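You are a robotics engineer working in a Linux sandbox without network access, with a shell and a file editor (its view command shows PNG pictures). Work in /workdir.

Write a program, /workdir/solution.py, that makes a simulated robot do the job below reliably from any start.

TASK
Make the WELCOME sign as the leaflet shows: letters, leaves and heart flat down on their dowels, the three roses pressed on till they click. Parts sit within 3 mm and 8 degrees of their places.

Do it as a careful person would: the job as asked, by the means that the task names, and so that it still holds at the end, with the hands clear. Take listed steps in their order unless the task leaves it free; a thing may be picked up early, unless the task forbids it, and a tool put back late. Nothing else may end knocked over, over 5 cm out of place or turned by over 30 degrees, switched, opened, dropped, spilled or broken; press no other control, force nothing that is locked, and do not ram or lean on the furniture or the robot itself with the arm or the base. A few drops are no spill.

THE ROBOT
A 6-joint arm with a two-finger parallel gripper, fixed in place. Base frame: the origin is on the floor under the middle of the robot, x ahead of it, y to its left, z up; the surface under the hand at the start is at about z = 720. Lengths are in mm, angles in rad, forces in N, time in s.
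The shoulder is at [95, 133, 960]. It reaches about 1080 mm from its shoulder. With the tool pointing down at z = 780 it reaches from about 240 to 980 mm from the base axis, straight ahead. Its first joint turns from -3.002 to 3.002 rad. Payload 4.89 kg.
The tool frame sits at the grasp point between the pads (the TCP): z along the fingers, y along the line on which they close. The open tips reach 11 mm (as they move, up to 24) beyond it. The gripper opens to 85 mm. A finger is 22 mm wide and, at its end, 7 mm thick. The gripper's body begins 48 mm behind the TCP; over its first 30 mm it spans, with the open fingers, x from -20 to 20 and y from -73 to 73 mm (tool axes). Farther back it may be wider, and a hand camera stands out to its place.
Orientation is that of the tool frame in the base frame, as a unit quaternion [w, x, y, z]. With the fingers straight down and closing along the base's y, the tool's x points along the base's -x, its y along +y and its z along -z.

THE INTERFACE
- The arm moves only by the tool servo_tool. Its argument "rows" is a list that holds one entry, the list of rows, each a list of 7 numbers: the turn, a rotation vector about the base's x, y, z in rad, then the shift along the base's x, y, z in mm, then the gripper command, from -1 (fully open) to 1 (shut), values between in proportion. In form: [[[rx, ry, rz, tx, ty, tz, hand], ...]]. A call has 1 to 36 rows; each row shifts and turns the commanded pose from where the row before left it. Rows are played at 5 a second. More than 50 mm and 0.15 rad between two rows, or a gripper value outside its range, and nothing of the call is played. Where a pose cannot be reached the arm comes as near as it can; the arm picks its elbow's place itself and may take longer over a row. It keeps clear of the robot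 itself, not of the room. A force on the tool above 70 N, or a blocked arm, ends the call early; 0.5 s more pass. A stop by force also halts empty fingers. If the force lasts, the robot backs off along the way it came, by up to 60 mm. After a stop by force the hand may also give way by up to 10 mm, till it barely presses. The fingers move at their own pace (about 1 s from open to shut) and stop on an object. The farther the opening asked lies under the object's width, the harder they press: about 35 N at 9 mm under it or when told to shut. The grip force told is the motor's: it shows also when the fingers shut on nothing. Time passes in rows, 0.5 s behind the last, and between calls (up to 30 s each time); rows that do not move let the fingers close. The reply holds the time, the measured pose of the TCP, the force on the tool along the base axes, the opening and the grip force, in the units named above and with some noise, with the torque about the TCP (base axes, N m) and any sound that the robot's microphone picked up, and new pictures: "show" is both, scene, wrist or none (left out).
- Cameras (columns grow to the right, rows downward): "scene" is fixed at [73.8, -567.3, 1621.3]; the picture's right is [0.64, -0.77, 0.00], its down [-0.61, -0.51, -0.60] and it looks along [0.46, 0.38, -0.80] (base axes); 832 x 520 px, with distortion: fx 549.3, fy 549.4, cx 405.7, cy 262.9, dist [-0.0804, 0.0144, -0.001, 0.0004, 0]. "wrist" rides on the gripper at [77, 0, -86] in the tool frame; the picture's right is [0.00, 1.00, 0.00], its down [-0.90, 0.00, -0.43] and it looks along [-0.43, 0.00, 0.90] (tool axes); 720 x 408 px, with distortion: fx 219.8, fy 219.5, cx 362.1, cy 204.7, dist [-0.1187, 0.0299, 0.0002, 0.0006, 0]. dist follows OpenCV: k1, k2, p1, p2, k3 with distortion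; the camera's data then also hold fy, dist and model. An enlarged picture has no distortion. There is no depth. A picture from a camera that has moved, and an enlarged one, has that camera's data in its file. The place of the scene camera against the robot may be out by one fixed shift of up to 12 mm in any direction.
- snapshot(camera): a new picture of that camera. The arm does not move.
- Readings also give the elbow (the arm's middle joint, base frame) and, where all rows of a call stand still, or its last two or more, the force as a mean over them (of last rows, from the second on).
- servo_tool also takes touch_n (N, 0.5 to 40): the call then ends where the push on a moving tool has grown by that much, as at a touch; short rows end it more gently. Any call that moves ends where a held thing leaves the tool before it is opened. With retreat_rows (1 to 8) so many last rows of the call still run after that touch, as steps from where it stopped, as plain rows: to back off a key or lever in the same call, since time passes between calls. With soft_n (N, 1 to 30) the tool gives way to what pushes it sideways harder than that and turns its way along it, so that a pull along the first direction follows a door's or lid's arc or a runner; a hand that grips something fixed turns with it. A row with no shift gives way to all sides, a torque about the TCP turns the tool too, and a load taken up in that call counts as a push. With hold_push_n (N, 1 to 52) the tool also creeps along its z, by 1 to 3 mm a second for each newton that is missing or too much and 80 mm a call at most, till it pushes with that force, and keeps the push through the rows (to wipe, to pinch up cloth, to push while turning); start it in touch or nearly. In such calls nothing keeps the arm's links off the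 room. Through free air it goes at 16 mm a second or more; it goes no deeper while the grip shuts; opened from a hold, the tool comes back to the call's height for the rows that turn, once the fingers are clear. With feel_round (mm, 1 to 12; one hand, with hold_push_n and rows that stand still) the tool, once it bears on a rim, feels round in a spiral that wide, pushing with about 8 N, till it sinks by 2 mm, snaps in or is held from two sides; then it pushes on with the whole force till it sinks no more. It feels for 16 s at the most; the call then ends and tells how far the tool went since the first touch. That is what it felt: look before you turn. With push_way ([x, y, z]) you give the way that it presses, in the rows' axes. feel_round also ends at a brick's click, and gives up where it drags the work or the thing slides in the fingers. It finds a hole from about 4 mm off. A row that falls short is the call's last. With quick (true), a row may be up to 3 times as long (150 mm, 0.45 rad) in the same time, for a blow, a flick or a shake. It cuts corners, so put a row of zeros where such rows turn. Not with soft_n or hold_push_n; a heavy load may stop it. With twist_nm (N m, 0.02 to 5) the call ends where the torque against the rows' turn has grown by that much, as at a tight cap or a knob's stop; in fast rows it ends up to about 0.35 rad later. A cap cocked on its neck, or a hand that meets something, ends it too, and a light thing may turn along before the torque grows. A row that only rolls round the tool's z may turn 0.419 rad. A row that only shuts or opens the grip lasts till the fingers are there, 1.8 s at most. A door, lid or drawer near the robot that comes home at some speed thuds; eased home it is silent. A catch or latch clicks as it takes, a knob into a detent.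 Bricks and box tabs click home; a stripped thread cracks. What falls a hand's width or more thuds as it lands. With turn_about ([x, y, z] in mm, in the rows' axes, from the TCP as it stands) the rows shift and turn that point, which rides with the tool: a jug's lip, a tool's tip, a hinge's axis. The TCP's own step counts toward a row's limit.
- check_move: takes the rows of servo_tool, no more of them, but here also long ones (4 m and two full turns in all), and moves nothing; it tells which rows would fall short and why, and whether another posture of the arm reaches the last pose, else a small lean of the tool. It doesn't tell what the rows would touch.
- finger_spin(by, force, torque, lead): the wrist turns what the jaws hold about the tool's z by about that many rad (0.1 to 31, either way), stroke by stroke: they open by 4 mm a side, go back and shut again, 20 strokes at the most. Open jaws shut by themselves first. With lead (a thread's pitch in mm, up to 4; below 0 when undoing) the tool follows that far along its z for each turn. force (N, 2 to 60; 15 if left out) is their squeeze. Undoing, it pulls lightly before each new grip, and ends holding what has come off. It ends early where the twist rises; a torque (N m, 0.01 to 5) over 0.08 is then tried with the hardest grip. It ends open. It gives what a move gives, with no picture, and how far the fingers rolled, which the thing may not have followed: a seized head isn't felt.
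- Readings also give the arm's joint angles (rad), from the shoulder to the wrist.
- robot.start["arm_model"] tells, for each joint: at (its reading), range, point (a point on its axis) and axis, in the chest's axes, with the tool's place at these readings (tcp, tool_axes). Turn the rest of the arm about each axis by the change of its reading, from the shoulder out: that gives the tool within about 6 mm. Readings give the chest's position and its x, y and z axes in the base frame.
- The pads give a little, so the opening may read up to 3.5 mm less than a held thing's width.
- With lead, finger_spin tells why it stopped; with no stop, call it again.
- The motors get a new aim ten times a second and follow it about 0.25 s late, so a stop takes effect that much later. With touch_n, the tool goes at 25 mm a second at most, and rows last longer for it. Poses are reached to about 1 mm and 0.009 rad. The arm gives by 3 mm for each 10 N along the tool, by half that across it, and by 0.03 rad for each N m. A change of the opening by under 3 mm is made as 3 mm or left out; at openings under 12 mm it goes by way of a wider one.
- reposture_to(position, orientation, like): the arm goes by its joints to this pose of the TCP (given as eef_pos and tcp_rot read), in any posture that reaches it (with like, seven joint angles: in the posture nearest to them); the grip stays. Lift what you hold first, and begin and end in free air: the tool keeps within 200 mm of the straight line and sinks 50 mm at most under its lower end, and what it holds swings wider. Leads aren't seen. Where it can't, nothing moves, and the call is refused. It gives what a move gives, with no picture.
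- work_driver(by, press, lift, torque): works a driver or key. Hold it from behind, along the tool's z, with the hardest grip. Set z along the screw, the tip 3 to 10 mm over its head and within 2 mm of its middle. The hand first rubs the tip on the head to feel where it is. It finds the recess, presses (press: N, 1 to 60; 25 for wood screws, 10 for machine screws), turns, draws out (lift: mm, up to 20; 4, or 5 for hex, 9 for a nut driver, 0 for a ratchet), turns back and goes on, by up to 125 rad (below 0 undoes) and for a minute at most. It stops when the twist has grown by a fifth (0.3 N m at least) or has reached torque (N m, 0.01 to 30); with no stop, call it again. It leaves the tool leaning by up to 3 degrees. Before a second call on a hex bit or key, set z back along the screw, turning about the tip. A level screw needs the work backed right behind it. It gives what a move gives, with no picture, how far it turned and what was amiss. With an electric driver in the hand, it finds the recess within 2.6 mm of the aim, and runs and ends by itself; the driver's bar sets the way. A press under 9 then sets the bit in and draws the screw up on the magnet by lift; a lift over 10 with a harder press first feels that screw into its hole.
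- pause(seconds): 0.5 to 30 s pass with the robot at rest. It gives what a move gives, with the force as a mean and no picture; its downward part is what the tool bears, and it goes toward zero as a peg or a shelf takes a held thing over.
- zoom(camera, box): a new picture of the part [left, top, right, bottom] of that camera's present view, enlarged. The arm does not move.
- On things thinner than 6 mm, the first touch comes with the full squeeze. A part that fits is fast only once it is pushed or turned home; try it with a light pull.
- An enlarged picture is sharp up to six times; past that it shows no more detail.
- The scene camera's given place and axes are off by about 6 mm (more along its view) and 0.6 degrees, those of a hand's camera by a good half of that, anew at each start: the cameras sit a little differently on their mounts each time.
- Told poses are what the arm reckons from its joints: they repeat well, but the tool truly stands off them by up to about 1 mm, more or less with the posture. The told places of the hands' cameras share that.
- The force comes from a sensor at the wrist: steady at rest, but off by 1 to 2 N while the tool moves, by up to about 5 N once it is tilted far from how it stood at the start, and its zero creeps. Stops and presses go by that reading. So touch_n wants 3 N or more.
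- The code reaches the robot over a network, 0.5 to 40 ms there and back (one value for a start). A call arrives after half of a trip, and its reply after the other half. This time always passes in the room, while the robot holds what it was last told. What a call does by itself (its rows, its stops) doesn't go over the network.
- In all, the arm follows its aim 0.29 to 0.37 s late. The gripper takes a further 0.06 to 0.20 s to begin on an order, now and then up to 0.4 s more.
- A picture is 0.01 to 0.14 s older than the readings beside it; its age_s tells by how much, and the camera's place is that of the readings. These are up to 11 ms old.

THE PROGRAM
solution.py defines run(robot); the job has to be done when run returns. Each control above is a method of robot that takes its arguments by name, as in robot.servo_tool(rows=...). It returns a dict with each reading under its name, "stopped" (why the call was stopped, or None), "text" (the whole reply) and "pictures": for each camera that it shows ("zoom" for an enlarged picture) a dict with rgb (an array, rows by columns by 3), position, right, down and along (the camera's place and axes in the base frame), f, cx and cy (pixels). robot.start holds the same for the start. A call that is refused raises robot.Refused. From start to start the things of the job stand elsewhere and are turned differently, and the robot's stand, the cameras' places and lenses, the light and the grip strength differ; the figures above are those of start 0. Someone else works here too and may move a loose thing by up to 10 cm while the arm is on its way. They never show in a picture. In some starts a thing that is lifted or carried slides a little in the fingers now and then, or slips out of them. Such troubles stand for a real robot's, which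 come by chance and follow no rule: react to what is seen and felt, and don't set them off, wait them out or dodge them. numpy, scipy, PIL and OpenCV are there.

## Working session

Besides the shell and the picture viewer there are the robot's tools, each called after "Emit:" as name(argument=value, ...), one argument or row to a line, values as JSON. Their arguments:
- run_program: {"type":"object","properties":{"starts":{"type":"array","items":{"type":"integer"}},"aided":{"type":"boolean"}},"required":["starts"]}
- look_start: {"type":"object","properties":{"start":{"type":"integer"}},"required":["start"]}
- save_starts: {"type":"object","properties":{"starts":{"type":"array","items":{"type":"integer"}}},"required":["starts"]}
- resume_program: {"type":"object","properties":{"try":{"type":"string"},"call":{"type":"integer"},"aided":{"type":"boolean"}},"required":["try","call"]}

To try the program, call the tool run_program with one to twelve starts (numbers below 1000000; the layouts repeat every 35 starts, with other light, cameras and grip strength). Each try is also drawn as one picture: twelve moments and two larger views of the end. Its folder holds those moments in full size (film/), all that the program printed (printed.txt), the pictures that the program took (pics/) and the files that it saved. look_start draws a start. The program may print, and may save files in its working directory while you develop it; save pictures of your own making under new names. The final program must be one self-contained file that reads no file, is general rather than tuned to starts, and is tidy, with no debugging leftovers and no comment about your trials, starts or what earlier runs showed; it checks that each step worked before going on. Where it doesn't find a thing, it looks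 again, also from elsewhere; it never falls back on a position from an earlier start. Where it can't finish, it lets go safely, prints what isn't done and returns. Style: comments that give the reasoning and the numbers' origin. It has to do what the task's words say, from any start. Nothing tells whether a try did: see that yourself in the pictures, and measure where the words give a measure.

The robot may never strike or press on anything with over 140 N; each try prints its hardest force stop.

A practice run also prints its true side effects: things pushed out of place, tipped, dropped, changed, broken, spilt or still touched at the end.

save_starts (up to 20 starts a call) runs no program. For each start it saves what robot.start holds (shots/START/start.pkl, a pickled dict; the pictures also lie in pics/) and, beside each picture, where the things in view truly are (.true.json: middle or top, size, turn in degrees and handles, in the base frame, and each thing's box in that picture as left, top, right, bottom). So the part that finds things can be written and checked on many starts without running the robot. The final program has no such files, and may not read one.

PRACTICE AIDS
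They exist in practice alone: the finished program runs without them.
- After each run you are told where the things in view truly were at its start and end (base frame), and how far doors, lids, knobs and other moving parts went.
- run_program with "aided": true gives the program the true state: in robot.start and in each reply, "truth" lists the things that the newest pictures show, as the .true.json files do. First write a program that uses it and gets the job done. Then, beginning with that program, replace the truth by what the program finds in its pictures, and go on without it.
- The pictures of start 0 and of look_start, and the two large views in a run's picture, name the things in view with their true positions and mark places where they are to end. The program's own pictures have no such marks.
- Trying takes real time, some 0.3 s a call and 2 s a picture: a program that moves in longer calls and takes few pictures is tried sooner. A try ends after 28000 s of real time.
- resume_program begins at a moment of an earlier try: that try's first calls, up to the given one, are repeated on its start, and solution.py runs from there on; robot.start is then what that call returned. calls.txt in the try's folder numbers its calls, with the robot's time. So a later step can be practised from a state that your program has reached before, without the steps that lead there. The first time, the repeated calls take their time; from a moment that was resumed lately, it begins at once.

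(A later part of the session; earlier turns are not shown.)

Emit:
run_program(
  starts=[7,8,9,10,11,12,13,14,15,16,17,18],
)

```text
start 7: the program ran to its end; ended at 754 s after 378 calls; force stops 0; side effects: none; picture: runs/011_start7/film.png
truly, at the start (base frame, mm): round sign board middle [790.0, -65.0, 735.0], turned -90.0 degrees; wooden letter w middle [755.0, 187.0, 736.0], turned -95.0 degrees; wooden letter e middle [895.0, 343.0, 736.0], turned -2.0 degrees; wooden letter l middle [647.0, 281.0, 736.0], turned 55.0 degrees; wooden letter c middle [670.0, 387.0, 732.0], turned -95.0 degrees; wooden letter o middle [611.0, 171.0, 735.0], turned -40.0 degrees; wooden letter m middle [790.0, 381.0, 733.0], turned -88.0 degrees; wooden letter e middle [887.0, 219.0, 736.0], turned 35.0 degrees; wooden leaf middle [876.0, -293.0, 735.0], turned -18.0 degrees; wooden leaf middle [938.0, -388.0, 726.0], turned 4.0 degrees; wooden leaf middle [842.0, -406.0, 735.0], turned -123.0 degrees; wooden leaf middle [755.0, -317.0, 735.0], turned -91.0 degrees; wooden leaf middle [739.0, -533.0, 726.0], turned -18.0 degrees; wooden leaf middle [631.0, -396.0, 735.0], turned -76.0 degrees; wooden heart middle [756.0, 260.0, 735.0], turned -92.0 degrees; large rose middle [755.0, -390.0, 742.0], turned 0.0 degrees
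truly, at the end (base frame, mm): round sign board middle [790.0, -65.0, 735.0], turned -90.0 degrees; wooden letter w middle [790.0, 73.0, 748.0], turned -90.0 degrees; wooden letter e middle [790.0, 21.0, 748.0], turned -91.0 degrees; wooden letter l middle [790.0, -19.0, 748.0], turned -90.0 degrees; wooden letter c middle [790.0, -62.0, 748.0], turned -90.0 degrees; wooden letter o middle [790.0, -112.0, 748.0], turned 90.0 degrees; wooden letter m middle [790.0, -166.0, 748.0], turned -90.0 degrees; wooden letter e middle [790.0, -215.0, 748.0], turned -90.0 degrees; wooden leaf middle [878.0, -177.0, 747.0], turned 65.0 degrees; wooden leaf middle [677.0, -125.0, 747.0], turned -78.0 degrees; wooden leaf middle [707.0, 50.0, 747.0], turned 48.0 degrees; wooden leaf middle [707.0, -180.0, 747.0], turned 132.0 degrees; wooden leaf middle [878.0, 46.0, 747.0], turned 115.0 degrees; wooden leaf middle [677.0, -5.0, 747.0], turned 78.0 degrees; wooden heart middle [678.0, -65.0, 747.0], turned -90.0 degrees; large rose middle [908.0, -65.0, 755.0], turned -76.0 degrees
real 1061 cpu 91 calls 378 pics 111 clock 754.2 done 17

start 8: the program ran to its end; ended at 750 s after 363 calls; force stops 0; side effects: none; picture: runs/011_start8/film.png
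truly, at the start (base frame, mm): round sign board middle [727.0, -53.0, 735.0], turned -90.0 degrees; wooden letter w middle [722.0, 188.0, 736.0], turned 74.0 degrees; wooden letter e middle [982.0, 279.0, 727.0], turned -46.0 degrees; wooden letter l middle [662.0, 393.0, 733.0], turned -50.0 degrees; wooden letter c middle [603.0, 257.0, 736.0], turned 123.0 degrees; wooden letter o middle [615.0, 187.0, 736.0], turned -89.0 degrees; wooden letter m middle [825.0, 276.0, 736.0], turned -24.0 degrees; wooden letter e middle [746.0, 382.0, 733.0], turned -2.0 degrees; wooden leaf middle [792.0, -294.0, 735.0], turned -114.0 degrees; wooden leaf middle [553.0, -308.0, 732.0], turned -138.0 degrees; wooden leaf middle [907.0, -389.0, 726.0], turned 87.0 degrees; wooden leaf middle [705.0, -317.0, 735.0], turned -91.0 degrees; wooden leaf middle [660.0, -479.0, 735.0], turned -150.0 degrees; wooden leaf middle [580.0, -573.0, 726.0], turned -83.0 degrees; wooden heart middle [719.0, 264.0, 735.0], turned -173.0 degrees; large rose middle [755.0, -363.0, 742.0], turned 89.0 degrees
truly, at the end (base frame, mm): round sign board middle [727.0, -53.0, 735.0], turned -90.0 degrees; wooden letter w middle [727.0, 85.0, 748.0], turned -90.0 degrees; wooden letter e middle [728.0, -203.0, 748.0], turned -90.0 degrees; wooden letter l middle [728.0, -7.0, 748.0], turned -90.0 degrees; wooden letter c middle [728.0, -50.0, 748.0], turned -90.0 degrees; wooden letter o middle [727.0, -100.0, 748.0], turned 90.0 degrees; wooden letter m middle [728.0, -155.0, 748.0], turned -90.0 degrees; wooden letter e middle [728.0, 33.0, 748.0], turned -90.0 degrees; wooden leaf middle [816.0, -164.0, 747.0], turned 66.0 degrees; wooden leaf middle [615.0, 7.0, 747.0], turned 78.0 degrees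; wooden leaf middle [616.0, -114.0, 747.0], turned -78.0 degrees; wooden leaf middle [644.0, 61.0, 747.0], turned 47.0 degrees; wooden leaf middle [645.0, -169.0, 747.0], turned 132.0 degrees; wooden leaf middle [815.0, 59.0, 747.0], turned 115.0 degrees; wooden heart middle [616.0, -53.0, 747.0], turned -90.0 degrees; large rose middle [845.0, -53.0, 755.0], turned 26.0 degrees
real 1066 cpu 92 calls 363 pics 111 clock 749.7 done 17

start 9: the program ran to its end; ended at 755 s after 371 calls; force stops 0; side effects: none; picture: runs/011_start9/film.png
truly, at the start (base frame, mm): round sign board middle [619.0, -203.0, 735.0], turned -91.0 degrees; wooden letter w middle [605.0, 37.0, 736.0], turned -95.0 degrees; wooden letter e middle [448.0, 139.0, 732.0], turned 172.0 degrees; wooden letter l middle [643.0, 205.0, 736.0], turned -46.0 degrees; wooden letter c middle [825.0, 82.0, 727.0], turned 134.0 degrees; wooden letter o middle [526.0, 96.0, 736.0], turned 133.0 degrees; wooden letter m middle [539.0, 237.0, 733.0], turned -121.0 degrees; wooden letter e middle [734.0, 142.0, 736.0], turned -16.0 degrees; wooden leaf middle [759.0, -459.0, 735.0], turned -44.0 degrees; wooden leaf middle [481.0, -620.0, 733.0], turned -94.0 degrees; wooden leaf middle [742.0, -547.0, 735.0], turned 98.0 degrees; wooden leaf middle [625.0, -462.0, 735.0], turned -90.0 degrees; wooden leaf middle [571.0, -704.0, 726.0], turned 110.0 degrees; wooden leaf middle [436.0, -551.0, 726.0], turned -36.0 degrees; wooden heart middle [662.0, 121.0, 735.0], turned -82.0 degrees; large rose middle [649.0, -535.0, 742.0], turned -173.0 degrees
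truly, at the end (base frame, mm): round sign board middle [619.0, -203.0, 735.0], turned -91.0 degrees; wooden letter w middle [620.0, -64.0, 748.0], turned -91.0 degrees; wooden letter e middle [620.0, -117.0, 748.0], turned -91.0 degrees; wooden letter l middle [619.0, -156.0, 748.0], turned -91.0 degrees; wooden letter c middle [619.0, -200.0, 748.0], turned -91.0 degrees; wooden letter o middle [618.0, -250.0, 748.0], turned -91.0 degrees; wooden letter m middle [618.0, -304.0, 748.0], turned -91.0 degrees; wooden letter e middle [616.0, -352.0, 748.0], turned -91.0 degrees; wooden leaf middle [533.0, -316.0, 747.0], turned -49.0 degrees; wooden leaf middle [506.0, -261.0, 747.0], turned 102.0 degrees; wooden leaf middle [537.0, -86.0, 747.0], turned -133.0 degrees; wooden leaf middle [705.0, -315.0, 747.0], turned 65.0 degrees; wooden leaf middle [708.0, -91.0, 747.0], turned -66.0 degrees; wooden leaf middle [507.0, -140.0, 747.0], turned 77.0 degrees; wooden heart middle [506.0, -201.0, 747.0], turned -91.0 degrees; large rose middle [737.0, -204.0, 755.0], turned 98.0 degrees
real 1048 cpu 93 calls 371 pics 112 clock 754.5 done 17

start 10: the program ran to its end; ended at 958 s after 442 calls; force stops 0; side effects: none; picture: runs/011_start10/film.png
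truly, at the start (base frame, mm): round sign board middle [687.0, -153.0, 735.0], turned -91.0 degrees; wooden letter w middle [655.0, 87.0, 736.0], turned -95.0 degrees; wooden letter e middle [520.0, 218.0, 736.0], turned 64.0 degrees; wooden letter l middle [482.0, 146.0, 727.0], turned -34.0 degrees; wooden letter c middle [897.0, 110.0, 727.0], turned -96.0 degrees; wooden letter o middle [769.0, 186.0, 736.0], turned 27.0 degrees; wooden letter m middle [627.0, 269.0, 736.0], turned -126.0 degrees; wooden letter e middle [822.0, 287.0, 727.0], turned -103.0 degrees; wooden leaf middle [825.0, -452.0, 726.0], turned 61.0 degrees; wooden leaf middle [619.0, -651.0, 726.0], turned 148.0 degrees; wooden leaf middle [717.0, -672.0, 726.0], turned 109.0 degrees; wooden leaf middle [672.0, -411.0, 735.0], turned 67.0 degrees; wooden leaf middle [548.0, -392.0, 735.0], turned 153.0 degrees; wooden leaf middle [497.0, -618.0, 726.0], turned 136.0 degrees; wooden heart middle [648.0, 169.0, 735.0], turned -148.0 degrees; large rose middle [659.0, -486.0, 742.0], turned 1.0 degrees
truly, at the end (base frame, mm): round sign board middle [688.0, -153.0, 735.0], turned -91.0 degrees; wooden letter w middle [688.0, -14.0, 748.0], turned -90.0 degrees; wooden letter e middle [689.0, -67.0, 748.0], turned -91.0 degrees; wooden letter l middle [688.0, -107.0, 748.0], turned -90.0 degrees; wooden letter c middle [688.0, -150.0, 748.0], turned -90.0 degrees; wooden letter o middle [687.0, -200.0, 748.0], turned -91.0 degrees; wooden letter m middle [687.0, -254.0, 748.0], turned -90.0 degrees; wooden letter e middle [686.0, -303.0, 748.0], turned -90.0 degrees; wooden leaf middle [575.0, -212.0, 747.0], turned -79.0 degrees; wooden leaf middle [777.0, -42.0, 747.0], turned -66.0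 degrees; wooden leaf middle [604.0, -267.0, 747.0], turned -48.0 degrees; wooden leaf middle [576.0, -92.0, 747.0], turned -103.0 degrees; wooden leaf middle [775.0, -266.0, 747.0], turned -115.0 degrees; wooden leaf middle [606.0, -38.0, 747.0], turned -133.0 degrees; wooden heart middle [576.0, -152.0, 747.0], turned -91.0 degrees; large rose middle [806.0, -154.0, 755.0], turned -106.0 degrees
real 1259 cpu 149 calls 442 pics 132 clock 957.8 done 17

start 11: the program ran to its end; ended at 797 s after 385 calls; force stops 0; side effects: none; picture: runs/011_start11/film.png
truly, at the start (base frame, mm): round sign board middle [790.0, -15.0, 735.0], turned -90.0 degrees; wooden letter w middle [755.0, 237.0, 736.0], turned -95.0 degrees; wooden letter e middle [889.0, 411.0, 736.0], turned 30.0 degrees; wooden letter l middle [820.0, 363.0, 736.0], turned 12.0 degrees; wooden letter c middle [764.0, 451.0, 727.0], turned -73.0 degrees; wooden letter o middle [626.0, 375.0, 736.0], turned -25.0 degrees; wooden letter m middle [755.0, 383.0, 736.0], turned -93.0 degrees; wooden letter e middle [879.0, 211.0, 736.0], turned -65.0 degrees; wooden leaf middle [897.0, -238.0, 735.0], turned 4.0 degrees; wooden leaf middle [966.0, -344.0, 726.0], turned -176.0 degrees; wooden leaf middle [621.0, -466.0, 731.0], turned -137.0 degrees; wooden leaf middle [755.0, -267.0, 735.0], turned -91.0 degrees; wooden leaf middle [889.0, -430.0, 735.0], turned -95.0 degrees; wooden leaf middle [749.0, -495.0, 726.0], turned 121.0 degrees; wooden heart middle [756.0, 310.0, 735.0], turned -92.0 degrees; large rose middle [792.0, -333.0, 742.0], turned -1.0 degrees
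truly, at the end (base frame, mm): round sign board middle [790.0, -15.0, 735.0], turned -90.0 degrees; wooden letter w middle [790.0, 124.0, 748.0], turned -90.0 degrees; wooden letter e middle [790.0, -164.0, 748.0], turned -90.0 degrees; wooden letter l middle [790.0, 32.0, 748.0], turned -90.0 degrees; wooden letter c middle [790.0, -12.0, 748.0], turned -90.0 degrees; wooden letter o middle [791.0, -62.0, 748.0], turned 91.0 degrees; wooden letter m middle [790.0, -116.0, 748.0], turned -90.0 degrees; wooden letter e middle [790.0, 72.0, 748.0], turned -90.0 degrees; wooden leaf middle [706.0, -130.0, 747.0], turned -48.0 degrees; wooden leaf middle [678.0, 45.0, 747.0], turned 77.0 degrees; wooden leaf middle [707.0, 100.0, 747.0], turned 48.0 degrees; wooden leaf middle [878.0, -126.0, 747.0], turned 66.0 degrees; wooden leaf middle [678.0, -76.0, 747.0], turned 102.0 degrees; wooden heart middle [678.0, -15.0, 747.0], turned -90.0 degrees; large rose middle [908.0, -15.0, 755.0], turned -76.0 degrees; small rose middle [896.0, -73.0, 753.0], turned -158.0 degrees
real 1158 cpu 99 calls 385 pics 111 clock 797.0 done 17

start 12: the program ran to its end; ended at 799 s after 390 calls; force stops 0; side effects: none; picture: runs/011_start12/film.png
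truly, at the start (base frame, mm): round sign board middle [690.0, -215.0, 735.0], turned -90.0 degrees; wooden letter w middle [674.0, 34.0, 736.0], turned -23.0 degrees; wooden letter e middle [763.0, 248.0, 727.0], turned -86.0 degrees; wooden letter l middle [533.0, 184.0, 736.0], turned 12.0 degrees; wooden letter c middle [818.0, 83.0, 732.0], turned 137.0 degrees; wooden letter o middle [563.0, 109.0, 736.0], turned 84.0 degrees; wooden letter m middle [664.0, 227.0, 734.0], turned 98.0 degrees; wooden letter e middle [785.0, 188.0, 736.0], turned 108.0 degrees; wooden leaf middle [867.0, -463.0, 726.0], turned 155.0 degrees; wooden leaf middle [627.0, -667.0, 731.0], turned 117.0 degrees; wooden leaf middle [502.0, -439.0, 732.0], turned -3.0 degrees; wooden leaf middle [719.0, -503.0, 735.0], turned -9.0 degrees; wooden leaf middle [494.0, -615.0, 726.0], turned -110.0 degrees; wooden leaf middle [857.0, -615.0, 726.0], turned -158.0 degrees; wooden heart middle [656.0, 110.0, 735.0], turned -92.0 degrees; large rose middle [655.0, -540.0, 742.0], turned 0.0 degrees
truly, at the end (base frame, mm): round sign board middle [690.0, -215.0, 735.0], turned -90.0 degrees; wooden letter w middle [690.0, -77.0, 748.0], turned -90.0 degrees; wooden letter e middle [691.0, -364.0, 748.0], turned -90.0 degrees; wooden letter l middle [690.0, -169.0, 748.0], turned -90.0 degrees; wooden letter c middle [690.0, -213.0, 748.0], turned -90.0 degrees; wooden letter o middle [690.0, -262.0, 748.0], turned -90.0 degrees; wooden letter m middle [690.0, -316.0, 748.0], turned -90.0 degrees; wooden letter e middle [690.0, -128.0, 748.0], turned -90.0 degrees; wooden leaf middle [607.0, -330.0, 747.0], turned 132.0 degrees; wooden leaf middle [607.0, -100.0, 747.0], turned 48.0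 degrees; wooden leaf middle [778.0, -326.0, 747.0], turned -114.0 degrees; wooden leaf middle [778.0, -103.0, 747.0], turned 114.0 degrees; wooden leaf middle [579.0, -155.0, 747.0], turned 78.0 degrees; wooden leaf middle [578.0, -276.0, 747.0], turned 102.0 degrees; wooden heart middle [577.0, -216.0, 747.0], turned -90.0 degrees; large rose middle [808.0, -215.0, 755.0], turned -107.0 degrees
real 1107 cpu 101 calls 390 pics 116 clock 798.8 done 17

start 13: the program ran to its end; ended at 777 s after 370 calls; force stops 0; side effects: none; picture: runs/011_start13/film.png
truly, at the start (base frame, mm): round sign board middle [758.0, -73.0, 735.0], turned -91.0 degrees; wooden letter w middle [739.0, 199.0, 736.0], turned -96.0 degrees; wooden letter e middle [616.0, 292.0, 736.0], turned 75.0 degrees; wooden letter l middle [754.0, 338.0, 736.0], turned 14.0 degrees; wooden letter c middle [826.0, 198.0, 736.0], turned 101.0 degrees; wooden letter o middle [655.0, 227.0, 736.0], turned -104.0 degrees; wooden letter m middle [648.0, 369.0, 736.0], turned -161.0 degrees; wooden letter e middle [959.0, 214.0, 727.0], turned 74.0 degrees; wooden leaf middle [826.0, -343.0, 735.0], turned 44.0 degrees; wooden leaf middle [673.0, -544.0, 726.0], turned -20.0 degrees; wooden leaf middle [900.0, -417.0, 733.0], turned -94.0 degrees; wooden leaf middle [819.0, -405.0, 735.0], turned -160.0 degrees; wooden leaf middle [593.0, -354.0, 726.0], turned 110.0 degrees; wooden leaf middle [605.0, -438.0, 732.0], turned -24.0 degrees; wooden heart middle [741.0, 272.0, 735.0], turned -93.0 degrees; large rose middle [727.0, -389.0, 742.0], turned -48.0 degrees
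truly, at the end (base frame, mm): round sign board middle [758.0, -73.0, 735.0], turned -91.0 degrees; wooden letter w middle [761.0, 66.0, 748.0], turned -91.0 degrees; wooden letter e middle [760.0, 13.0, 748.0], turned -91.0 degrees; wooden letter l middle [760.0, -26.0, 748.0], turned -90.0 degrees; wooden letter c middle [759.0, -70.0, 748.0], turned -91.0 degrees; wooden letter o middle [758.0, -119.0, 748.0], turned 89.0 degrees; wooden letter m middle [756.0, -173.0, 748.0], turned -91.0 degrees; wooden letter e middle [755.0, -222.0, 748.0], turned -91.0 degrees; wooden leaf middle [678.0, 44.0, 747.0], turned -133.0 degrees; wooden leaf middle [848.0, 37.0, 747.0], turned 113.0 degrees; wooden leaf middle [645.0, -130.0, 747.0], turned -79.0 degrees; wooden leaf middle [844.0, -187.0, 747.0], turned 64.0 degrees; wooden leaf middle [648.0, -10.0, 747.0], turned -103.0 degrees; wooden leaf middle [673.0, -186.0, 747.0], turned 131.0 degrees; wooden heart middle [646.0, -71.0, 747.0], turned -91.0 degrees; large rose middle [876.0, -75.0, 755.0], turned -129.0 degrees
real 1072 cpu 104 calls 370 pics 111 clock 776.5 done 17

start 14: the program ran to its end; ended at 734 s after 377 calls; force stops 0; side effects: none; picture: runs/011_start14/film.png
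truly, at the start (base frame, mm): round sign board middle [686.0, -60.0, 735.0], turned -89.0 degrees; wooden letter w middle [665.0, 196.0, 736.0], turned -91.0 degrees; wooden letter e middle [774.0, 282.0, 736.0], turned 101.0 degrees; wooden letter l middle [504.0, 317.0, 733.0], turned 111.0 degrees; wooden letter c middle [581.0, 372.0, 736.0], turned -83.0 degrees; wooden letter o middle [581.0, 219.0, 736.0], turned 121.0 degrees; wooden letter m middle [872.0, 345.0, 727.0], turned -7.0 degrees; wooden letter e middle [860.0, 219.0, 727.0], turned 149.0 degrees; wooden leaf middle [788.0, -319.0, 735.0], turned -95.0 degrees; wooden leaf middle [509.0, -550.0, 726.0], turned 144.0 degrees; wooden leaf middle [593.0, -599.0, 726.0], turned 56.0 degrees; wooden leaf middle [629.0, -314.0, 735.0], turned -8.0 degrees; wooden leaf middle [712.0, -583.0, 726.0], turned -116.0 degrees; wooden leaf middle [848.0, -473.0, 726.0], turned 86.0 degrees; wooden heart middle [661.0, 269.0, 735.0], turned -88.0 degrees; large rose middle [624.0, -400.0, 742.0], turned 10.0 degrees
truly, at the end (base frame, mm): round sign board middle [686.0, -60.0, 735.0], turned -89.0 degrees; wooden letter w middle [684.0, 79.0, 748.0], turned -89.0 degrees; wooden letter e middle [688.0, -209.0, 748.0], turned -89.0 degrees; wooden letter l middle [685.0, -13.0, 748.0], turned -89.0 degrees; wooden letter c middle [686.0, -57.0, 748.0], turned -89.0 degrees; wooden letter o middle [686.0, -107.0, 748.0], turned -90.0 degrees; wooden letter m middle [687.0, -161.0, 748.0], turned -89.0 degrees; wooden letter e middle [685.0, 26.0, 748.0], turned -89.0 degrees; wooden leaf middle [602.0, 55.0, 747.0], turned 49.0 degrees; wooden leaf middle [775.0, -170.0, 747.0], turned -112.0 degrees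; wooden leaf middle [573.0, 0.0, 747.0], turned 78.0 degrees; wooden leaf middle [604.0, -175.0, 747.0], turned 133.0 degrees; wooden leaf middle [575.0, -121.0, 747.0], turned 103.0 degrees; wooden heart middle [574.0, -60.0, 747.0], turned -89.0 degrees; large rose middle [804.0, -58.0, 755.0], turned -106.0 degrees; small rose middle [793.0, -116.0, 753.0], turned -3.0 degrees
real 1027 cpu 80 calls 377 pics 111 clock 733.8 done 17

start 15: the program ran to its end; ended at 827 s after 395 calls; force stops 0; side effects: none; picture: runs/011_start15/film.png
truly, at the start (base frame, mm): round sign board middle [659.0, -62.0, 735.0], turned -89.0 degrees; wooden letter w middle [669.0, 192.0, 736.0], turned -104.0 degrees; wooden letter e middle [777.0, 280.0, 736.0], turned 129.0 degrees; wooden letter l middle [502.0, 292.0, 733.0], turned 68.0 degrees; wooden letter c middle [493.0, 181.0, 732.0], turned 158.0 degrees; wooden letter o middle [565.0, 187.0, 736.0], turned -89.0 degrees; wooden letter m middle [927.0, 351.0, 727.0], turned 93.0 degrees; wooden letter e middle [594.0, 346.0, 736.0], turned 5.0 degrees; wooden leaf middle [809.0, -370.0, 731.0], turned -146.0 degrees; wooden leaf middle [596.0, -587.0, 726.0], turned -129.0 degrees; wooden leaf middle [680.0, -570.0, 726.0], turned 71.0 degrees; wooden leaf middle [655.0, -317.0, 735.0], turned -91.0 degrees; wooden leaf middle [531.0, -456.0, 735.0], turned 2.0 degrees; wooden leaf middle [465.0, -425.0, 726.0], turned 57.0 degrees; wooden heart middle [651.0, 270.0, 735.0], turned -169.0 degrees; large rose middle [655.0, -390.0, 742.0], turned 0.0 degrees
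truly, at the end (base frame, mm): round sign board middle [659.0, -62.0, 735.0], turned -89.0 degrees; wooden letter w middle [656.0, 77.0, 748.0], turned -89.0 degrees; wooden letter e middle [663.0, -212.0, 748.0], turned -89.0 degrees; wooden letter l middle [658.0, -16.0, 748.0], turned -88.0 degrees; wooden letter c middle [659.0, -59.0, 748.0], turned -89.0 degrees; wooden letter o middle [660.0, -109.0, 748.0], turned 91.0 degrees; wooden letter m middle [662.0, -162.0, 748.0], turned -88.0 degrees; wooden letter e middle [657.0, 24.0, 748.0], turned -88.0 degrees; wooden leaf middle [548.0, -124.0, 747.0], turned 103.0 degrees; wooden leaf middle [579.0, -178.0, 747.0], turned 134.0 degrees; wooden leaf middle [750.0, -171.0, 747.0], turned -113.0 degrees; wooden leaf middle [744.0, 52.0, 747.0], turned 116.0 degrees; wooden leaf middle [546.0, -4.0, 747.0], turned 79.0 degrees; wooden leaf middle [574.0, 51.0, 747.0], turned -131.0 degrees; wooden heart middle [547.0, -64.0, 747.0], turned -88.0 degrees; large rose middle [777.0, -59.0, 755.0], turned -105.0 degrees
real 1162 cpu 105 calls 395 pics 117 clock 827.4 done 17

start 16: the program ran to its end; ended at 952 s after 446 calls; force stops 0; side effects: none; picture: runs/011_start16/film.png
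truly, at the start (base frame, mm): round sign board middle [790.0, -65.0, 735.0], turned -90.0 degrees; wooden letter w middle [765.0, 198.0, 736.0], turned -105.0 degrees; wooden letter e middle [1009.0, 250.0, 727.0], turned 59.0 degrees; wooden letter l middle [815.0, 362.0, 736.0], turned 33.0 degrees; wooden letter c middle [582.0, 218.0, 727.0], turned -30.0 degrees; wooden letter o middle [676.0, 214.0, 736.0], turned -99.0 degrees; wooden letter m middle [650.0, 375.0, 735.0], turned 7.0 degrees; wooden letter e middle [912.0, 164.0, 733.0], turned -179.0 degrees; wooden leaf middle [898.0, -292.0, 734.0], turned 37.0 degrees; wooden leaf middle [857.0, -482.0, 735.0], turned 73.0 degrees; wooden leaf middle [592.0, -462.0, 726.0], turned -67.0 degrees; wooden leaf middle [723.0, -352.0, 735.0], turned 38.0 degrees; wooden leaf middle [672.0, -475.0, 735.0], turned -48.0 degrees; wooden leaf middle [611.0, -340.0, 734.0], turned -142.0 degrees; wooden heart middle [740.0, 285.0, 735.0], turned 163.0 degrees; large rose middle [814.0, -310.0, 742.0], turned 27.0 degrees
truly, at the end (base frame, mm): round sign board middle [790.0, -65.0, 735.0], turned -90.0 degrees; wooden letter w middle [789.0, 73.0, 748.0], turned -90.0 degrees; wooden letter e middle [789.0, -215.0, 748.0], turned -90.0 degrees; wooden letter l middle [789.0, -19.0, 748.0], turned -90.0 degrees; wooden letter c middle [789.0, -63.0, 748.0], turned -90.0 degrees; wooden letter o middle [789.0, -112.0, 748.0], turned 90.0 degrees; wooden letter m middle [789.0, -166.0, 748.0], turned -90.0 degrees; wooden letter e middle [790.0, 21.0, 748.0], turned -90.0 degrees; wooden leaf middle [677.0, -4.0, 747.0], turned -102.0 degrees; wooden leaf middle [706.0, -180.0, 747.0], turned -48.0 degrees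; wooden leaf middle [678.0, -125.0, 747.0], turned 102.0 degrees; wooden leaf middle [877.0, -176.0, 747.0], turned -114.0 degrees; wooden leaf middle [878.0, 47.0, 747.0], turned 115.0 degrees; wooden leaf middle [707.0, 51.0, 747.0], turned 48.0 degrees; wooden heart middle [677.0, -64.0, 747.0], turned -90.0 degrees; large rose middle [908.0, -65.0, 755.0], turned -77.0 degrees
real 1367 cpu 139 calls 446 pics 126 clock 951.6 done 17

start 17: the program ran to its end; ended at 737 s after 368 calls; force stops 0; side effects: none; picture: runs/011_start17/film.png
truly, at the start (base frame, mm): round sign board middle [640.0, -115.0, 735.0], turned -90.0 degrees; wooden letter w middle [604.0, 153.0, 736.0], turned -91.0 degrees; wooden letter e middle [730.0, 309.0, 736.0], turned 61.0 degrees; wooden letter l middle [460.0, 165.0, 734.0], turned -47.0 degrees; wooden letter c middle [737.0, 229.0, 736.0], turned -61.0 degrees; wooden letter o middle [449.0, 293.0, 735.0], turned 111.0 degrees; wooden letter m middle [548.0, 289.0, 736.0], turned 87.0 degrees; wooden letter e middle [726.0, 136.0, 736.0], turned -117.0 degrees; wooden leaf middle [668.0, -353.0, 735.0], turned 97.0 degrees; wooden leaf middle [750.0, -461.0, 734.0], turned 171.0 degrees; wooden leaf middle [516.0, -369.0, 735.0], turned -37.0 degrees; wooden leaf middle [605.0, -367.0, 735.0], turned -91.0 degrees; wooden leaf middle [517.0, -630.0, 726.0], turned -62.0 degrees; wooden leaf middle [662.0, -599.0, 726.0], turned -141.0 degrees; wooden heart middle [600.0, 226.0, 735.0], turned -88.0 degrees; large rose middle [588.0, -466.0, 742.0], turned -116.0 degrees
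truly, at the end (base frame, mm): round sign board middle [640.0, -115.0, 735.0], turned -90.0 degrees; wooden letter w middle [640.0, 24.0, 748.0], turned -90.0 degrees; wooden letter e middle [641.0, -264.0, 748.0], turned -90.0 degrees; wooden letter l middle [641.0, -68.0, 748.0], turned -90.0 degrees; wooden letter c middle [640.0, -112.0, 748.0], turned -90.0 degrees; wooden letter o middle [640.0, -161.0, 748.0], turned -90.0 degrees; wooden letter m middle [641.0, -216.0, 748.0], turned -90.0 degrees; wooden letter e middle [641.0, -29.0, 748.0], turned -90.0 degrees; wooden leaf middle [528.0, -55.0, 747.0], turned -102.0 degrees; wooden leaf middle [529.0, -175.0, 747.0], turned -78.0 degrees; wooden leaf middle [557.0, 0.0, 747.0], turned 47.0 degrees; wooden leaf middle [557.0, -230.0, 747.0], turned 132.0 degrees; wooden leaf middle [729.0, -227.0, 747.0], turned 66.0 degrees; wooden leaf middle [728.0, -2.0, 747.0], turned 114.0 degrees; wooden heart middle [528.0, -115.0, 747.0], turned -90.0 degrees; large rose middle [758.0, -115.0, 755.0], turned 151.0 degrees
real 1020 cpu 94 calls 368 pics 112 clock 737.3 done 17

start 18: the program ran to its end; ended at 763 s after 377 calls; force stops 0; side effects: none; picture: runs/011_start18/film.png
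truly, at the start (base frame, mm): round sign board middle [740.0, -15.0, 735.0], turned -90.0 degrees; wooden letter w middle [701.0, 244.0, 736.0], turned -96.0 degrees; wooden letter e middle [857.0, 305.0, 732.0], turned -5.0 degrees; wooden letter l middle [799.0, 407.0, 736.0], turned -18.0 degrees; wooden letter c middle [980.0, 345.0, 727.0], turned 5.0 degrees; wooden letter o middle [613.0, 383.0, 736.0], turned -72.0 degrees; wooden letter m middle [540.0, 257.0, 733.0], turned -55.0 degrees; wooden letter e middle [778.0, 234.0, 736.0], turned -131.0 degrees; wooden leaf middle [899.0, -260.0, 726.0], turned 19.0 degrees; wooden leaf middle [890.0, -344.0, 726.0], turned 24.0 degrees; wooden leaf middle [713.0, -510.0, 726.0], turned 152.0 degrees; wooden leaf middle [705.0, -267.0, 735.0], turned -91.0 degrees; wooden leaf middle [523.0, -288.0, 726.0], turned -102.0 degrees; wooden leaf middle [557.0, -370.0, 733.0], turned -28.0 degrees; wooden heart middle [703.0, 317.0, 735.0], turned -93.0 degrees; large rose middle [768.0, -334.0, 742.0], turned -61.0 degrees
truly, at the end (base frame, mm): round sign board middle [740.0, -15.0, 735.0], turned -90.0 degrees; wooden letter w middle [740.0, 123.0, 748.0], turned -91.0 degrees; wooden letter e middle [741.0, -164.0, 748.0], turned -90.0 degrees; wooden letter l middle [740.0, 32.0, 748.0], turned -90.0 degrees; wooden letter c middle [740.0, -13.0, 748.0], turned -90.0 degrees; wooden letter o middle [740.0, -61.0, 748.0], turned 90.0 degrees; wooden letter m middle [740.0, -116.0, 748.0], turned -90.0 degrees; wooden letter e middle [740.0, 72.0, 748.0], turned -90.0 degrees; wooden leaf middle [628.0, 45.0, 747.0], turned -102.0 degrees; wooden leaf middle [657.0, 99.0, 747.0], turned -132.0 degrees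; wooden leaf middle [828.0, 97.0, 747.0], turned -66.0 degrees; wooden leaf middle [657.0, -130.0, 747.0], turned 133.0 degrees; wooden leaf middle [828.0, -126.0, 747.0], turned 65.0 degrees; wooden leaf middle [628.0, -74.0, 747.0], turned 102.0 degrees; wooden heart middle [628.0, -15.0, 747.0], turned -90.0 degrees; large rose middle [858.0, -15.0, 755.0], turned -127.0 degrees
real 1070 cpu 113 calls 377 pics 115 clock 763.0 done 17
```

```bash
cd /workdir; cp solution.py dev/bak/v011.py; python3 dev/brief.py 011
```

```text
== 011_start10
survey 17 [('er E', (1.07)), ('er L', (1.14))] mats 2 leaflet True
letter L   n76 at [483. 146. 720.] tilt 0 plan 2.1 hold 1.0 lean 19 w 52 share 1.18/1.00 shift 0.6 grip 0.2 f 30 [ 0.28 -0.42 -0.67]
     first h 8.2
letter O   n113 at [769. 187. 729.] tilt 0 plan 0.0 hold 0.0 lean 0 w 52 share 1.29/0.97 shift 0.7 grip 0.1 f 31 [ 0.57 -0.15  0.26]
     first h 7.9
letter M   n132 at [627. 268. 729.] tilt 0 plan 0.0 hold 0.0 lean 0 w 52 share 1.10/0.90 shift 0.6 grip 0.2 f 29 [0.39 0.17 0.46]
   [call 135 stopped: stopped in row 7: the held thing left the tool; the commanded pose is now the measured one]
Trying again: stopped in row 7: the held thing left the tool; the commanded pose is now the measured one
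   recover at [617.8 255.3 791.6] opening 42.3 52.0 fallen True
leaf       n204 at [ 618. -652.  720.] tilt 0 plan 0.0 hold 0.0 lean 0 w 25 share 1.46/0.97 shift 0.6 grip -0.2 f 27 [-0.34 -0.13  0.71]
     held n209 share 0.91 d [ 1.1  0.6 -1.4] [-0.3 -1.2  0.1] | board n210 [0.9  0.92 0.6 ] [0.6 4.2 0.1] [-0.  -0.  -0.1]
leaf       n222 at [ 548. -393.  729.] tilt 0 plan 0.0 hold 0.0 lean 0 w 25 share 1.38/0.99 shift 0.5 grip -0.2 f 29 [-0.09 -0.21  0.45]
leaf       n240 at [ 672. -411.  729.] tilt 0 plan 0.0 hold 0.0 lean 0 w 25 share 1.36/0.00 shift 0.0 Trying again: the leaf is no longer where it was
   recover at [ 671.8 -412.   801.2] opening 34.0 24.8 fallen False
leaf       n267 at [ 716. -672.  720.] tilt 0 plan 0.8 hold 0.5 lean 9 w 25 share 1.43/0.97 shift 0.5 grip -0.2 f 29 [-0.12  0.02  0.21]
     held n272 share 0.97 d [ 1.9  0.7 -2.8] [ 0.4  0.2 -2.4] | board n273 [0.9  0.88 0.82] [-1.  -1.7  0.2] [ 0.   0.  -0.1]
   not there any more: leaf 282 [ 671.79 -411.31  735.45]
leaf       n287 at [ 742. -481.  729.] tilt 0 plan 0.0 hold 0.0 lean 0 w 25 share 1.39/0.98 shift 0.8 grip -0.2 f 28 [-0.07 -0.12  1.14]
   [call 291 stopped: stopped in row 7: the held thing left the tool; the commanded pose is now the measured one]
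Trying again: stopped in row 7: the held thing left the tool; the commanded pose is now the measured one
   recover at [ 716.7 -387.8  808.7] opening 15.1 24.8 fallen True
The sign is made.
   press forces ['11.84', '9.65', '11.25']
== 011_start11
survey 17 [] mats 2 leaflet True
letter E   n58 at [879. 211. 729.] tilt 0 plan 0.0 hold 0.0 lean 0 w 52 share 1.31/0.94 shift 0.6 grip 0.3 f 39 [-0.2  -0.02  0.63]
     first h 6.5
letter C   n95 at [764. 451. 720.] tilt 0 plan 0.0 hold 0.0 lean 0 w 52 share 1.30/0.97 shift 0.5 grip -0.2 f 38 [-0.36  0.33  0.4 ]
     first h 8.1
letter E   n151 at [889. 412. 729.] tilt 0 plan 1.6 hold 1.0 lean 19 w 52 share 1.31/0.97 shift 0.4 grip 0.3 f 40 [ 0.78 -0.25  0.16]
     first h 9.0
     lower n161 h 9.0 [0.34 0.34] [-0.9 -0.6  2.1] [0.08, -0.15, 0.04] 0
     first h 8.1
The sign is made.
   press forces ['7.78', '13.1', '8.04']
== 011_start12
survey 17 [('er E', (1.21)), ('er E', (1.15))] mats 2 leaflet True
leaf       n241 at [ 494. -614.  720.] tilt 0 plan 4.0 hold 3.1 lean 14 w 25 share 1.44/0.93 shift 0.5 grip 0.6 f 35 [-1.06  1.18  0.14]
     held n246 share 0.81 d [ 1.3  1.6 -2.7] [10.2 -1.2  2. ] | board n247 [0.89 0.92 0.55] [ 0.3 -0.3  0. ] [-0.  -0.1 -0.1]
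leaf       n259 at [ 857. -615.  720.] tilt 0 plan 6.2 hold 4.6 lean 38 w 25 share 1.46/0.94 shift 0.4 grip 0.2 f 36 [-2.54  1.35  0.44]
     held n265 share 0.93 d [ 0.2  1.3 -2. ] [ 7.8 -0.2  6.8] | board n266 [0.95 0.92 0.55] [-0.1 -0.1  0. ] [-0.  -0.   0.1]
     risk after measuring
     risk 9.550613568831558
     set aside [ 598. -463.  758.] 14.743955751645094
heart      n294 at [655. 110. 730.] tilt 0 plan 0.0 hold 0.0 lean 0 w 40 share 1.41/0.95 shift 0.2 grip -0.4 f 33 [0.45 0.14 0.35]
     first h 9.3
large rose n314 at [ 655. -540.  729.] tilt 0 plan 0.0 hold 0.0 lean 0 w 48 share 1.47/0.99 shift 0.4 grip -1.0 f 40 [-0.03  0.95  0.16]
     held n319 share 0.91 d [0.  0.5 1.1] [ 1.6 -0.1 -0.2] | board n320 [0.96 0.5  0.  ] [ 0.2 -0.   0.1] [ 0. -0. -0.]
The sign is made.
   press forces ['8.2', '7.94']
== 011_start13
survey 17 [('leaf', (0.96))] mats 2 leaflet True
letter E   n149 at [959. 215. 720.] tilt 0 plan 0.8 hold 0.5 lean 9 w 52 share 1.38/0.95 shift 0.3 grip 0.0 f 22 [0.09 0.29 0.23]
     first h 8.1
leaf       n240 at [ 593. -354.  720.] tilt 0 plan 4.0 hold 3.1 lean 14 w 25 share 1.36/0.94 shift 0.5 grip 0.6 f 24 [-0.26  0.58  0.6 ]
     held n245 share 0.94 d [ 0.1  1.9 -2.1] [10.8 -0.2 -2.1] | board n246 [0.87 0.92 0.85] [ 0.3  0.4 -0.1] [-0.  -0.   0.1]
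leaf       n258 at [ 896. -417.  727.] tilt 40 plan 11.7 hold 6.3 lean 9 w 52 share 1.45/0.95 shift 1.1 grip -0.2 f 21 [-0.19  0.46  0.77]
The sign is made.
   press forces ['9.95', '9.51']
== 011_start14
survey 17 [('er E', (1.23)), ('er M', (1.25))] mats 2 leaflet True
letter E   n58 at [860. 219. 720.] tilt 0 plan 0.0 hold 0.0 lean 0 w 52 share 1.11/0.97 shift 0.2 grip 0.2 f 24 [-0.07  0.06  0.84]
The sign is made.
   press forces ['9.01', '10.89', '10.6']
== 011_start15
survey 17 [('er L', (1.19)), ('er C', (1.23)), ('er E', (1.19))] mats 2 leaflet True
letter L   n76 at [504. 291. 725.] tilt 13 plan 2.7 hold 1.7 lean 16 w 52 share 1.31/0.95 shift 0.4 grip 0.2 f 24 [-0.58  0.27 -0.2 ]
     held n81 share 0.80 d [-0.6 -0.1 -2.6] [ 0.6  3.1 -0.8] | board n82 [0.94 0.95 0.37] [0.2 0.1 0.2] [0.1 0.1 0. ]
letter C   n94 at [495. 181. 725.] tilt 11 plan 0.2 hold 0.0 lean 12 w 52 share 1.34/0.97 shift 0.2 grip -0.5 f 22 [-0.42  0.44  0.17]
     held n100 share 0.93 d [ 0.7 -0.2 -3.9] [-0.  -4.1 -0.2] | board n101 [0.93 0.95 0.63] [-0.1 -0.   0.1] [ 0.  0. -0.]
letter E   n150 at [777. 280. 729.] tilt 0 plan 1.4 hold 1.3 lean 7 w 52 share 1.18/0.89 shift 2.0 grip 0.6 f 24 [-0.81  0.51  0.79]
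     held n155 share 0.82 d [ 0.1 -0.4 -3.2] [-2.3 -1.7 -0. ] | board n156 [0.9  0.87 0.59] [1.  0.9 0.2] [-0.  -0.1  0. ]
leaf       n240 at [ 531. -456.  729.] tilt 0 plan 0.0 hold 0.0 lean 0 w 25 share 1.44/0.99 shift 0.4 grip -0.2 f 21 [-0.65  1.1   0.3 ]
   [call 244 stopped: stopped in row 16: the held thing left the tool; the commanded pose is now the measured one]
Trying again: stopped in row 16: the held thing left the tool; the commanded pose is now the measured one
   recover at [598.   14.7 812.1] opening 15.1 24.8 fallen True
heart      n290 at [651. 270. 729.] tilt 0 plan 0.0 hold 0.0 lean 0 w 40 share 1.45/0.95 shift 0.2 grip -0.4 f 22 [-0.91  0.72  0.58]
     first h 4.9
     lower n300 h 4.7 [-0.21  0.88] [-1.   1.1  1.2] [-0.1, -0.14, 0.02] 0
     held n303 share 0.96 d [ 2.2  0.1 -3.8] [0.2 0.  1.1] | board n304 [0.87 0.94 0.43] [ 0.2 -0.   0.2] [-0.   0.   0.1]
large rose n316 at [ 655. -390.  729.] tilt 0 plan 0.0 hold 0.0 lean 0 w 48 share 1.46/1.00 shift 0.2 grip -0.9 f 25 [-1.09  0.7   0.5 ]
     held n321 share 0.95 d [0.  0.5 0.4] [ 1.2 -0.6  0.3] | board n322 [0.95 0.42 0.  ] [-0.6 -0.  -0.1] [-0.  -0.  -0.1]
The sign is made.
   press forces ['11.29', '12.04']
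== 011_start16
survey 17 [('er M', (1.23))] mats 2 leaflet True
letter W   n40 at [764. 199. 729.] tilt 0 plan 0.0 hold 0.0 lean 0 w 47 share 1.40/0.98 shift 0.9 grip 0.5 f 28 [ 0.17 -0.81  0.76]
     held n45 share 0.93 d [ 0.2 -0.4 -0.3] [-0.1 -0.5 -0.5] | board n46 [0.91 0.91 0.7 ] [ 0.9 -3.8  0.1] [ 0.   0.1 -0.2]
letter E   n58 at [910. 164. 726.] tilt 18 plan 1.4 hold 0.5 lean 8 w 52 share 1.27/0.94 shift 1.1 grip 0.4 f 26 [-0.34 -0.61  0.65]
     held n63 share 0.88 d [-0.7  0.3 -0.9] [ 0.1  1.3 -0.9] | board n64 [0.94 0.95 0.91] [ 0.1  3.5 -0. ] [-0.   0.1  0.1]
     first h 9.6
     lower n68 h 9.6 [ 0.63 -0.41] [-0.2 -0.5  1.4] [-0.02, -0.01, -0.02] 0
     first h 8.6
     lower n72 h 7.9 [-0.26  0.57] [-0.5  0.3  1.1] [0.01, -0.04, -0.03] 0
   [call 73 stopped: stopped in row 10: it sank and bears again, or is held from two sides; the commanded pose is now the measured one]
     felt h -0.4 [-0.4, 0.3, -8.5] [-1.3   2.06  6.87]
letter L   n83 at [815. 362. 729.] tilt 0 plan 1.5 hold 0.0 lean 0 w 52 share 1.33/0.95 shift 0.9 grip 0.4 f 27 [ 0.03 -0.03  0.96]
     first h 7.0
letter O   n120 at [676. 214. 729.] tilt 0 plan 0.0 hold 0.0 lean 0 w 52 share 1.39/0.95 shift 0.8 grip -0.2 f 29 [-0.14  0.15  0.82]
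     first h 5.1
letter E   n157 at [1009.  251.  720.] tilt 0 plan 2.4 hold 1.4 lean 28 w 52 share 1.41/0.97 shift 0.7 grip 0.4 f 26 [-0.27 -1.    1.16]
     first h 9.3
leaf       n176 at [ 672. -474.  729.] tilt 0 plan 0.0 hold 0.0 lean 0 w 25 share 1.34/0.97 shift 1.1 grip -0.2 f 26 [-0.15  0.11  0.89]
     held n181 share 0.93 d [-0.7  0.4  0. ] [-0.8  0.7 -0.1] | board n182 [0.89 0.91 0.66] [-3.1 -1.3 -0.1] [0.  0.  0.1]
leaf       n194 at [ 724. -351.  729.] tilt 0 plan 0.0 hold 0.0 lean 0 w 25 share 1.36/0.98 shift 0.6 grip -0.2 f 26 [-0.14  0.4   0.16]
     first h 8.7
leaf       n213 at [ 614. -339.  728.] tilt 22 plan 0.9 hold 0.0 lean 22 w 25 share 1.38/0.89 shift 1.0 grip -0.2 f 27 [-0.29 -0.25  0.51]
     held n218 share 0.83 d [ 0.6 -0.5 -0.2] [ 0.3 -1.4  0.2] | board n219 [0.71 0.92 0.57] [ 2.1 -3.5 -0.3] [ 0.  -0.   0.1]
leaf       n231 at [ 858. -481.  729.] tilt 0 plan 1.3 hold 1.3 lean 5 w 25 share 1.37/0.98 shift 0.4 grip 0.5 f 26 [ 0.12 -0.07  0.38]
     held n236 share 0.96 d [ 0.6  0.2 -1.4] [ 5.1 -1.   0.1] | board n237 [0.91 0.92 0.94] [2.  4.  0.2] [ 0.   0.1 -0.2]
leaf       n249 at [ 896. -291.  729.] tilt 24 plan 2.9 hold 1.9 lean 19 w 25 share 1.39/0.95 shift 0.8 grip -0.2 f 27 [ 0.15 -1.17  0.41]
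     held n254 share 0.97 d [-0.1 -0.3  0.3] [ 0.2 -0.4  1.4] | board n255 [0.92 0.91 0.27] [-2.2 -3.6 -0.1] [ 0.3 -0.1  0.4]
     first h 9.9
     lower n259 h 9.7 [0.46 0.17] [0.8 1.3 1.5] [-0.11, 0.04, 0.01] 0
     first h 9.0
     lower n263 h 8.9 [0.56 0.14] [0.4 1.  1.2] [-0.09, 0.0, 0.01] 0
     felt h 7.4 [2.1, 1.7, -1.3] [0.25 1.01 8.18]
     held n267 share 0.94 d [-2.8  0.2  2.5] [ 0.7 -0.7  0.6] | board n268 [0.93 0.94 0.18] [0.7 0.4 0.2] [ 0.2 -0.   0.2]
     risk after measuring
     risk 9.763256315221579
     set aside [770. 207. 756.] 2.447269664041273
leaf       n278 at [770. 201. 729.] tilt 0 plan 0.0 hold 0.0 lean 0 w 25 share 1.37/0.97 shift 0.6 grip -0.2 f 27 [ 0.44 -0.46  0.88]
     first h 10.0
leaf       n297 at [ 593. -461.  720.] tilt 0 plan 11.4 hold 3.7 lean 19 w 52 share 1.32/0.97 shift 0.4 grip 0.5 f 26 [-0.31 -0.19  0.46]
     risk 19.64935316703638
     set aside [ 651. -458.  754.] 1.904872386203952
leaf       n310 at [ 647. -455.  733.] tilt 0 plan 0.0 hold 0.0 lean 0 w 25 share 1.33/0.51 shift 1.1 Trying again: the leaf is no longer where it was
   recover at [ 647.7 -455.7  804.6] opening 34.0 52.5 fallen False
leaf       n318 at [ 649. -458.  732.] tilt 0 plan 0.0 hold 0.0 lean 0 w 25 share 1.32/0.55 shift 0.8 Trying again: the leaf is no longer where it was
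   recover at [ 647.8 -457.1  804.1] opening 33.7 52.5 fallen False
leaf       n326 at [ 647. -455.  732.] tilt 0 plan 0.3 hold 0.3 lean 0 w 25 share 1.31/0.54 shift 0.8 Trying again: the leaf is no longer where it was
   recover at [ 648.  -452.3  804. ] opening 34.0 52.5 fallen False
leaf       n334 at [ 649. -458.  732.] tilt 0 plan 0.3 hold 0.3 lean 0 w 25 share 1.33/0.65 shift 0.9 grip -0.2 f 27 [ 0.5  -0.28  0.48]
     held n339 share 0.91 d [-1.   0.3 -3.9] [-0.8  1.1  0.7] | board n340 [0.85 0.94 0.85] [0.1 4.7 0.2] [-0.1  0.1  0. ]
heart      n352 at [740. 286. 729.] tilt 0 plan 0.0 hold 0.0 lean 0 w 40 share 1.38/0.92 shift 0.9 grip -0.4 f 26 [ 0.88 -0.21  0.7 ]
     held n358 share 0.83 d [-1.  -0.8  0.4] [ 0.  -0.4 -1.2] | board n359 [0.87 0.95 0.71] [-0.2 -3.6 -0.2] [-0. -0.  0.]
large rose n371 at [ 814. -309.  729.] tilt 0 plan 0.0 hold 0.0 lean 0 w 48 share 1.48/1.00 shift 0.8 grip -0.8 f 30 [0.48 0.   0.92]
     held n376 share 0.97 d [-0.4  0.2  0.4] [ 1.8 -0.7  0.1] | board n377 [0.96 0.76 0.  ] [-3.3  0.6  0.1] [-0.   0.   0.1]
small rose n389 at [ 710. -556.  720.] tilt 0 plan 0.0 hold 0.0 lean 0 w 38 share 1.47/1.00 shift 0.6 grip -0.6 f 29 [ 0.75 -0.44  0.88]
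     lower n398 h 4.4 [0.71 0.26] [ 1.6 -0.4 -0.3] [0.01, 0.13, 0.0] 1
small rose n412 at [ 833. -385.  729.] tilt 0 plan 0.0 hold 0.0 lean 0 w 38 share 1.45/1.00 shift 1.0 grip -0.6 f 30 [ 0.93 -0.15  0.69]
     held n417 share 0.98 d [-0.5  0.7  0.6] [ 1.9 -0.1 -0.2] | board n418 [0.91 0.87 0.  ] [-0.2  2.7  0.3] [-0.   0.   0.1]
The sign is made.
   press forces ['0.2', '13.42']
== 011_start17
survey 17 [] mats 2 leaflet True
letter W   n40 at [605. 153. 729.] tilt 0 plan 0.0 hold 0.0 lean 0 w 47 share 1.40/0.98 shift 1.0 grip 0.5 f 41 [ 0.06 -0.31  0.06]
     held n45 share 0.95 d [ 0.4  0.3 -3.4] [ 0.  -0.   0.2] | board n46 [0.91 0.9  0.71] [-0.5  0.8  0.2] [ 0.   0.  -0.1]
     first h 7.3
letter L   n78 at [463. 167. 728.] tilt 17 plan 3.6 hold 1.7 lean 14 w 52 share 1.26/0.79 shift 0.4 grip 0.7 f 42 [ 0.58 -0.63 -0.49]
     held n83 share 0.94 d [ 0.2  0.8 -4.1] [4.7 1.9 0. ] | board n84 [0.96 0.95 0.77] [-0.1  0.1  0.3] [ 0.1 -0.  -0. ]
     first h 6.2
leaf       n187 at [ 518. -630.  720.] tilt 0 plan 0.0 hold 0.0 lean 0 w 25 share 1.46/0.97 shift 0.4 grip -0.1 f 38 [-0.37  0.17  0.51]
     held n192 share 0.93 d [-0.3 -0.1 -2.7] [ 0.7  0.5 -0.3] | board n193 [0.89 0.9  0.67] [ 0.2 -1.3 -0. ] [0. 0. 0.]
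heart      n278 at [601. 227. 730.] tilt 0 plan 0.0 hold 0.0 lean 0 w 40 share 1.41/0.95 shift 0.3 grip -0.4 f 37 [0.34 0.39 0.42]
     first h 9.8
The sign is made.
   press forces ['11.09']
== 011_start18
survey 17 [('er M', (1.22)), ('er E', (1.09))] mats 2 leaflet True
letter C   n95 at [980. 346. 721.] tilt 0 plan 2.4 hold 1.4 lean 28 w 52 share 1.30/1.00 shift 0.6 grip -0.2 f 23 [-2.   -1.12 -0.07]
     first h 10.2
letter M   n133 at [541. 257. 727.] tilt 10 plan 0.1 hold 0.0 lean 9 w 52 share 1.11/0.89 shift 0.5 grip 0.2 f 26 [-0.57 -0.64  0.08]
   [call 136 stopped: stopped in row 7: the held thing left the tool; the commanded pose is now the measured one]
Trying again: stopped in row 7: the held thing left the tool; the commanded pose is now the measured one
   recover at [542.9 244.5 789.2] opening 41.9 52.0 fallen True
letter E   n164 at [855. 305. 726.] tilt 18 plan 0.7 hold 0.5 lean 5 w 52 share 1.07/0.86 shift 0.4 grip 0.2 f 25 [-0.39 -0.21  0.54]
The sign is made.
   press forces ['8.98']
== 011_start7
survey 17 [] mats 2 leaflet True
leaf       n257 at [ 938. -389.  719.] tilt 0 plan 1.6 hold 1.0 lean 18 w 25 share 1.33/0.97 shift 0.3 grip -0.2 f 23 [-0.84 -0.52  1.79]
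     first h 7.7
small rose n348 at [ 998. -462.  719.] tilt 0 plan 10.0 hold 2.4 lean 46 w 38 share 1.45/1.00 shift 0.3 grip 0.0 f 23 [-1.03 -1.29  2.01]
The sign is made.
   press forces ['8.19', '12.95', '8.67']
== 011_start8
survey 17 [] mats 2 leaflet True
letter L   n77 at [665. 390. 726.] tilt 24 plan 3.2 hold 1.3 lean 23 w 52 share 1.10/0.84 shift 0.7 grip 1.0 f 39 [0.43 1.05 0.53]
     held n82 share 0.87 d [ 0.1  0.7 -2.8] [ 5.5  0.6 -0.1] | board n83 [0.95 0.95 0.83] [-0.1 -0.1  0.1] [-0. -0. -0.]
letter E   n149 at [982. 279. 720.] tilt 0 plan 2.9 hold 2.2 lean 19 w 52 share 1.28/0.90 shift 0.4 grip 0.7 f 37 [-0.21  0.61  0.95]
     held n154 share 0.80 d [-0.6 -1.4 -4.1] [-5.8  1.4 -1.2] | board n155 [0.88 0.87 0.71] [ 0.3 -0.3  0.1] [-0.1 -0.   0. ]
     first h 7.0
leaf       n259 at [ 907. -389.  720.] tilt 0 plan 1.4 hold 1.3 lean 5 w 25 share 1.39/0.97 shift 0.2 grip 0.6 f 35 [ 0.02  0.23 -0.06]
     held n264 share 0.85 d [ 0.8  0.8 -2.1] [ 5.1 -1.  -0.2] | board n265 [0.86 0.96 0.9 ] [ 0.  -0.1  0.1] [-0.1 -0.1 -0. ]
small rose n331 at [ 781. -558.  720.] tilt 0 plan 0.8 hold 0.5 lean 9 w 38 share 1.43/0.97 shift 0.2 grip -0.2 f 40 [ 0.07 -0.03  1.41]
     first h 7.7
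The sign is made.
   press forces ['8.61']
== 011_start9
survey 17 [('er E', (1.1)), ('er E', (1.13))] mats 2 leaflet True
letter E   n58 at [451. 140. 725.] tilt 17 plan 0.8 hold 0.5 lean 4 w 52 share 1.12/0.79 shift 0.8 grip 0.4 f 30 [0.36 0.74 0.53]
     held n63 share 0.83 d [-0.7 -0.3 -1.4] [ 0.1 -5.3  0. ] | board n64 [0.92 0.95 0.93] [-0.  0.  0.] [-0.  -0.1  0.1]
letter M   n130 at [539. 236. 726.] tilt 10 plan 0.2 hold 0.0 lean 11 w 52 share 1.13/0.88 shift 0.7 grip 0.4 f 30 [0.15 0.97 0.34]
leaf       n256 at [ 486. -621.  727.] tilt 39 plan 3.8 hold 3.1 lean 28 w 25 share 1.45/0.98 shift 1.0 grip 0.5 f 31 [-0.46  2.8  -0.82]
     held n261 share 0.82 d [-0.3 -1.5 -2.7] [-8.2  1.2  1.9] | board n262 [0.92 0.91 0.6 ] [-0.1 -0.1 -0. ] [0. 0. 0.]
large rose n292 at [ 649. -535.  729.] tilt 0 plan 0.0 hold 0.0 lean 0 w 48 share 1.47/1.00 shift 0.2 grip -0.5 f 27 [-0.03 -0.32  1.34]
     first h 7.3
The sign is made.
   press forces ['8.85', '10.84']
```

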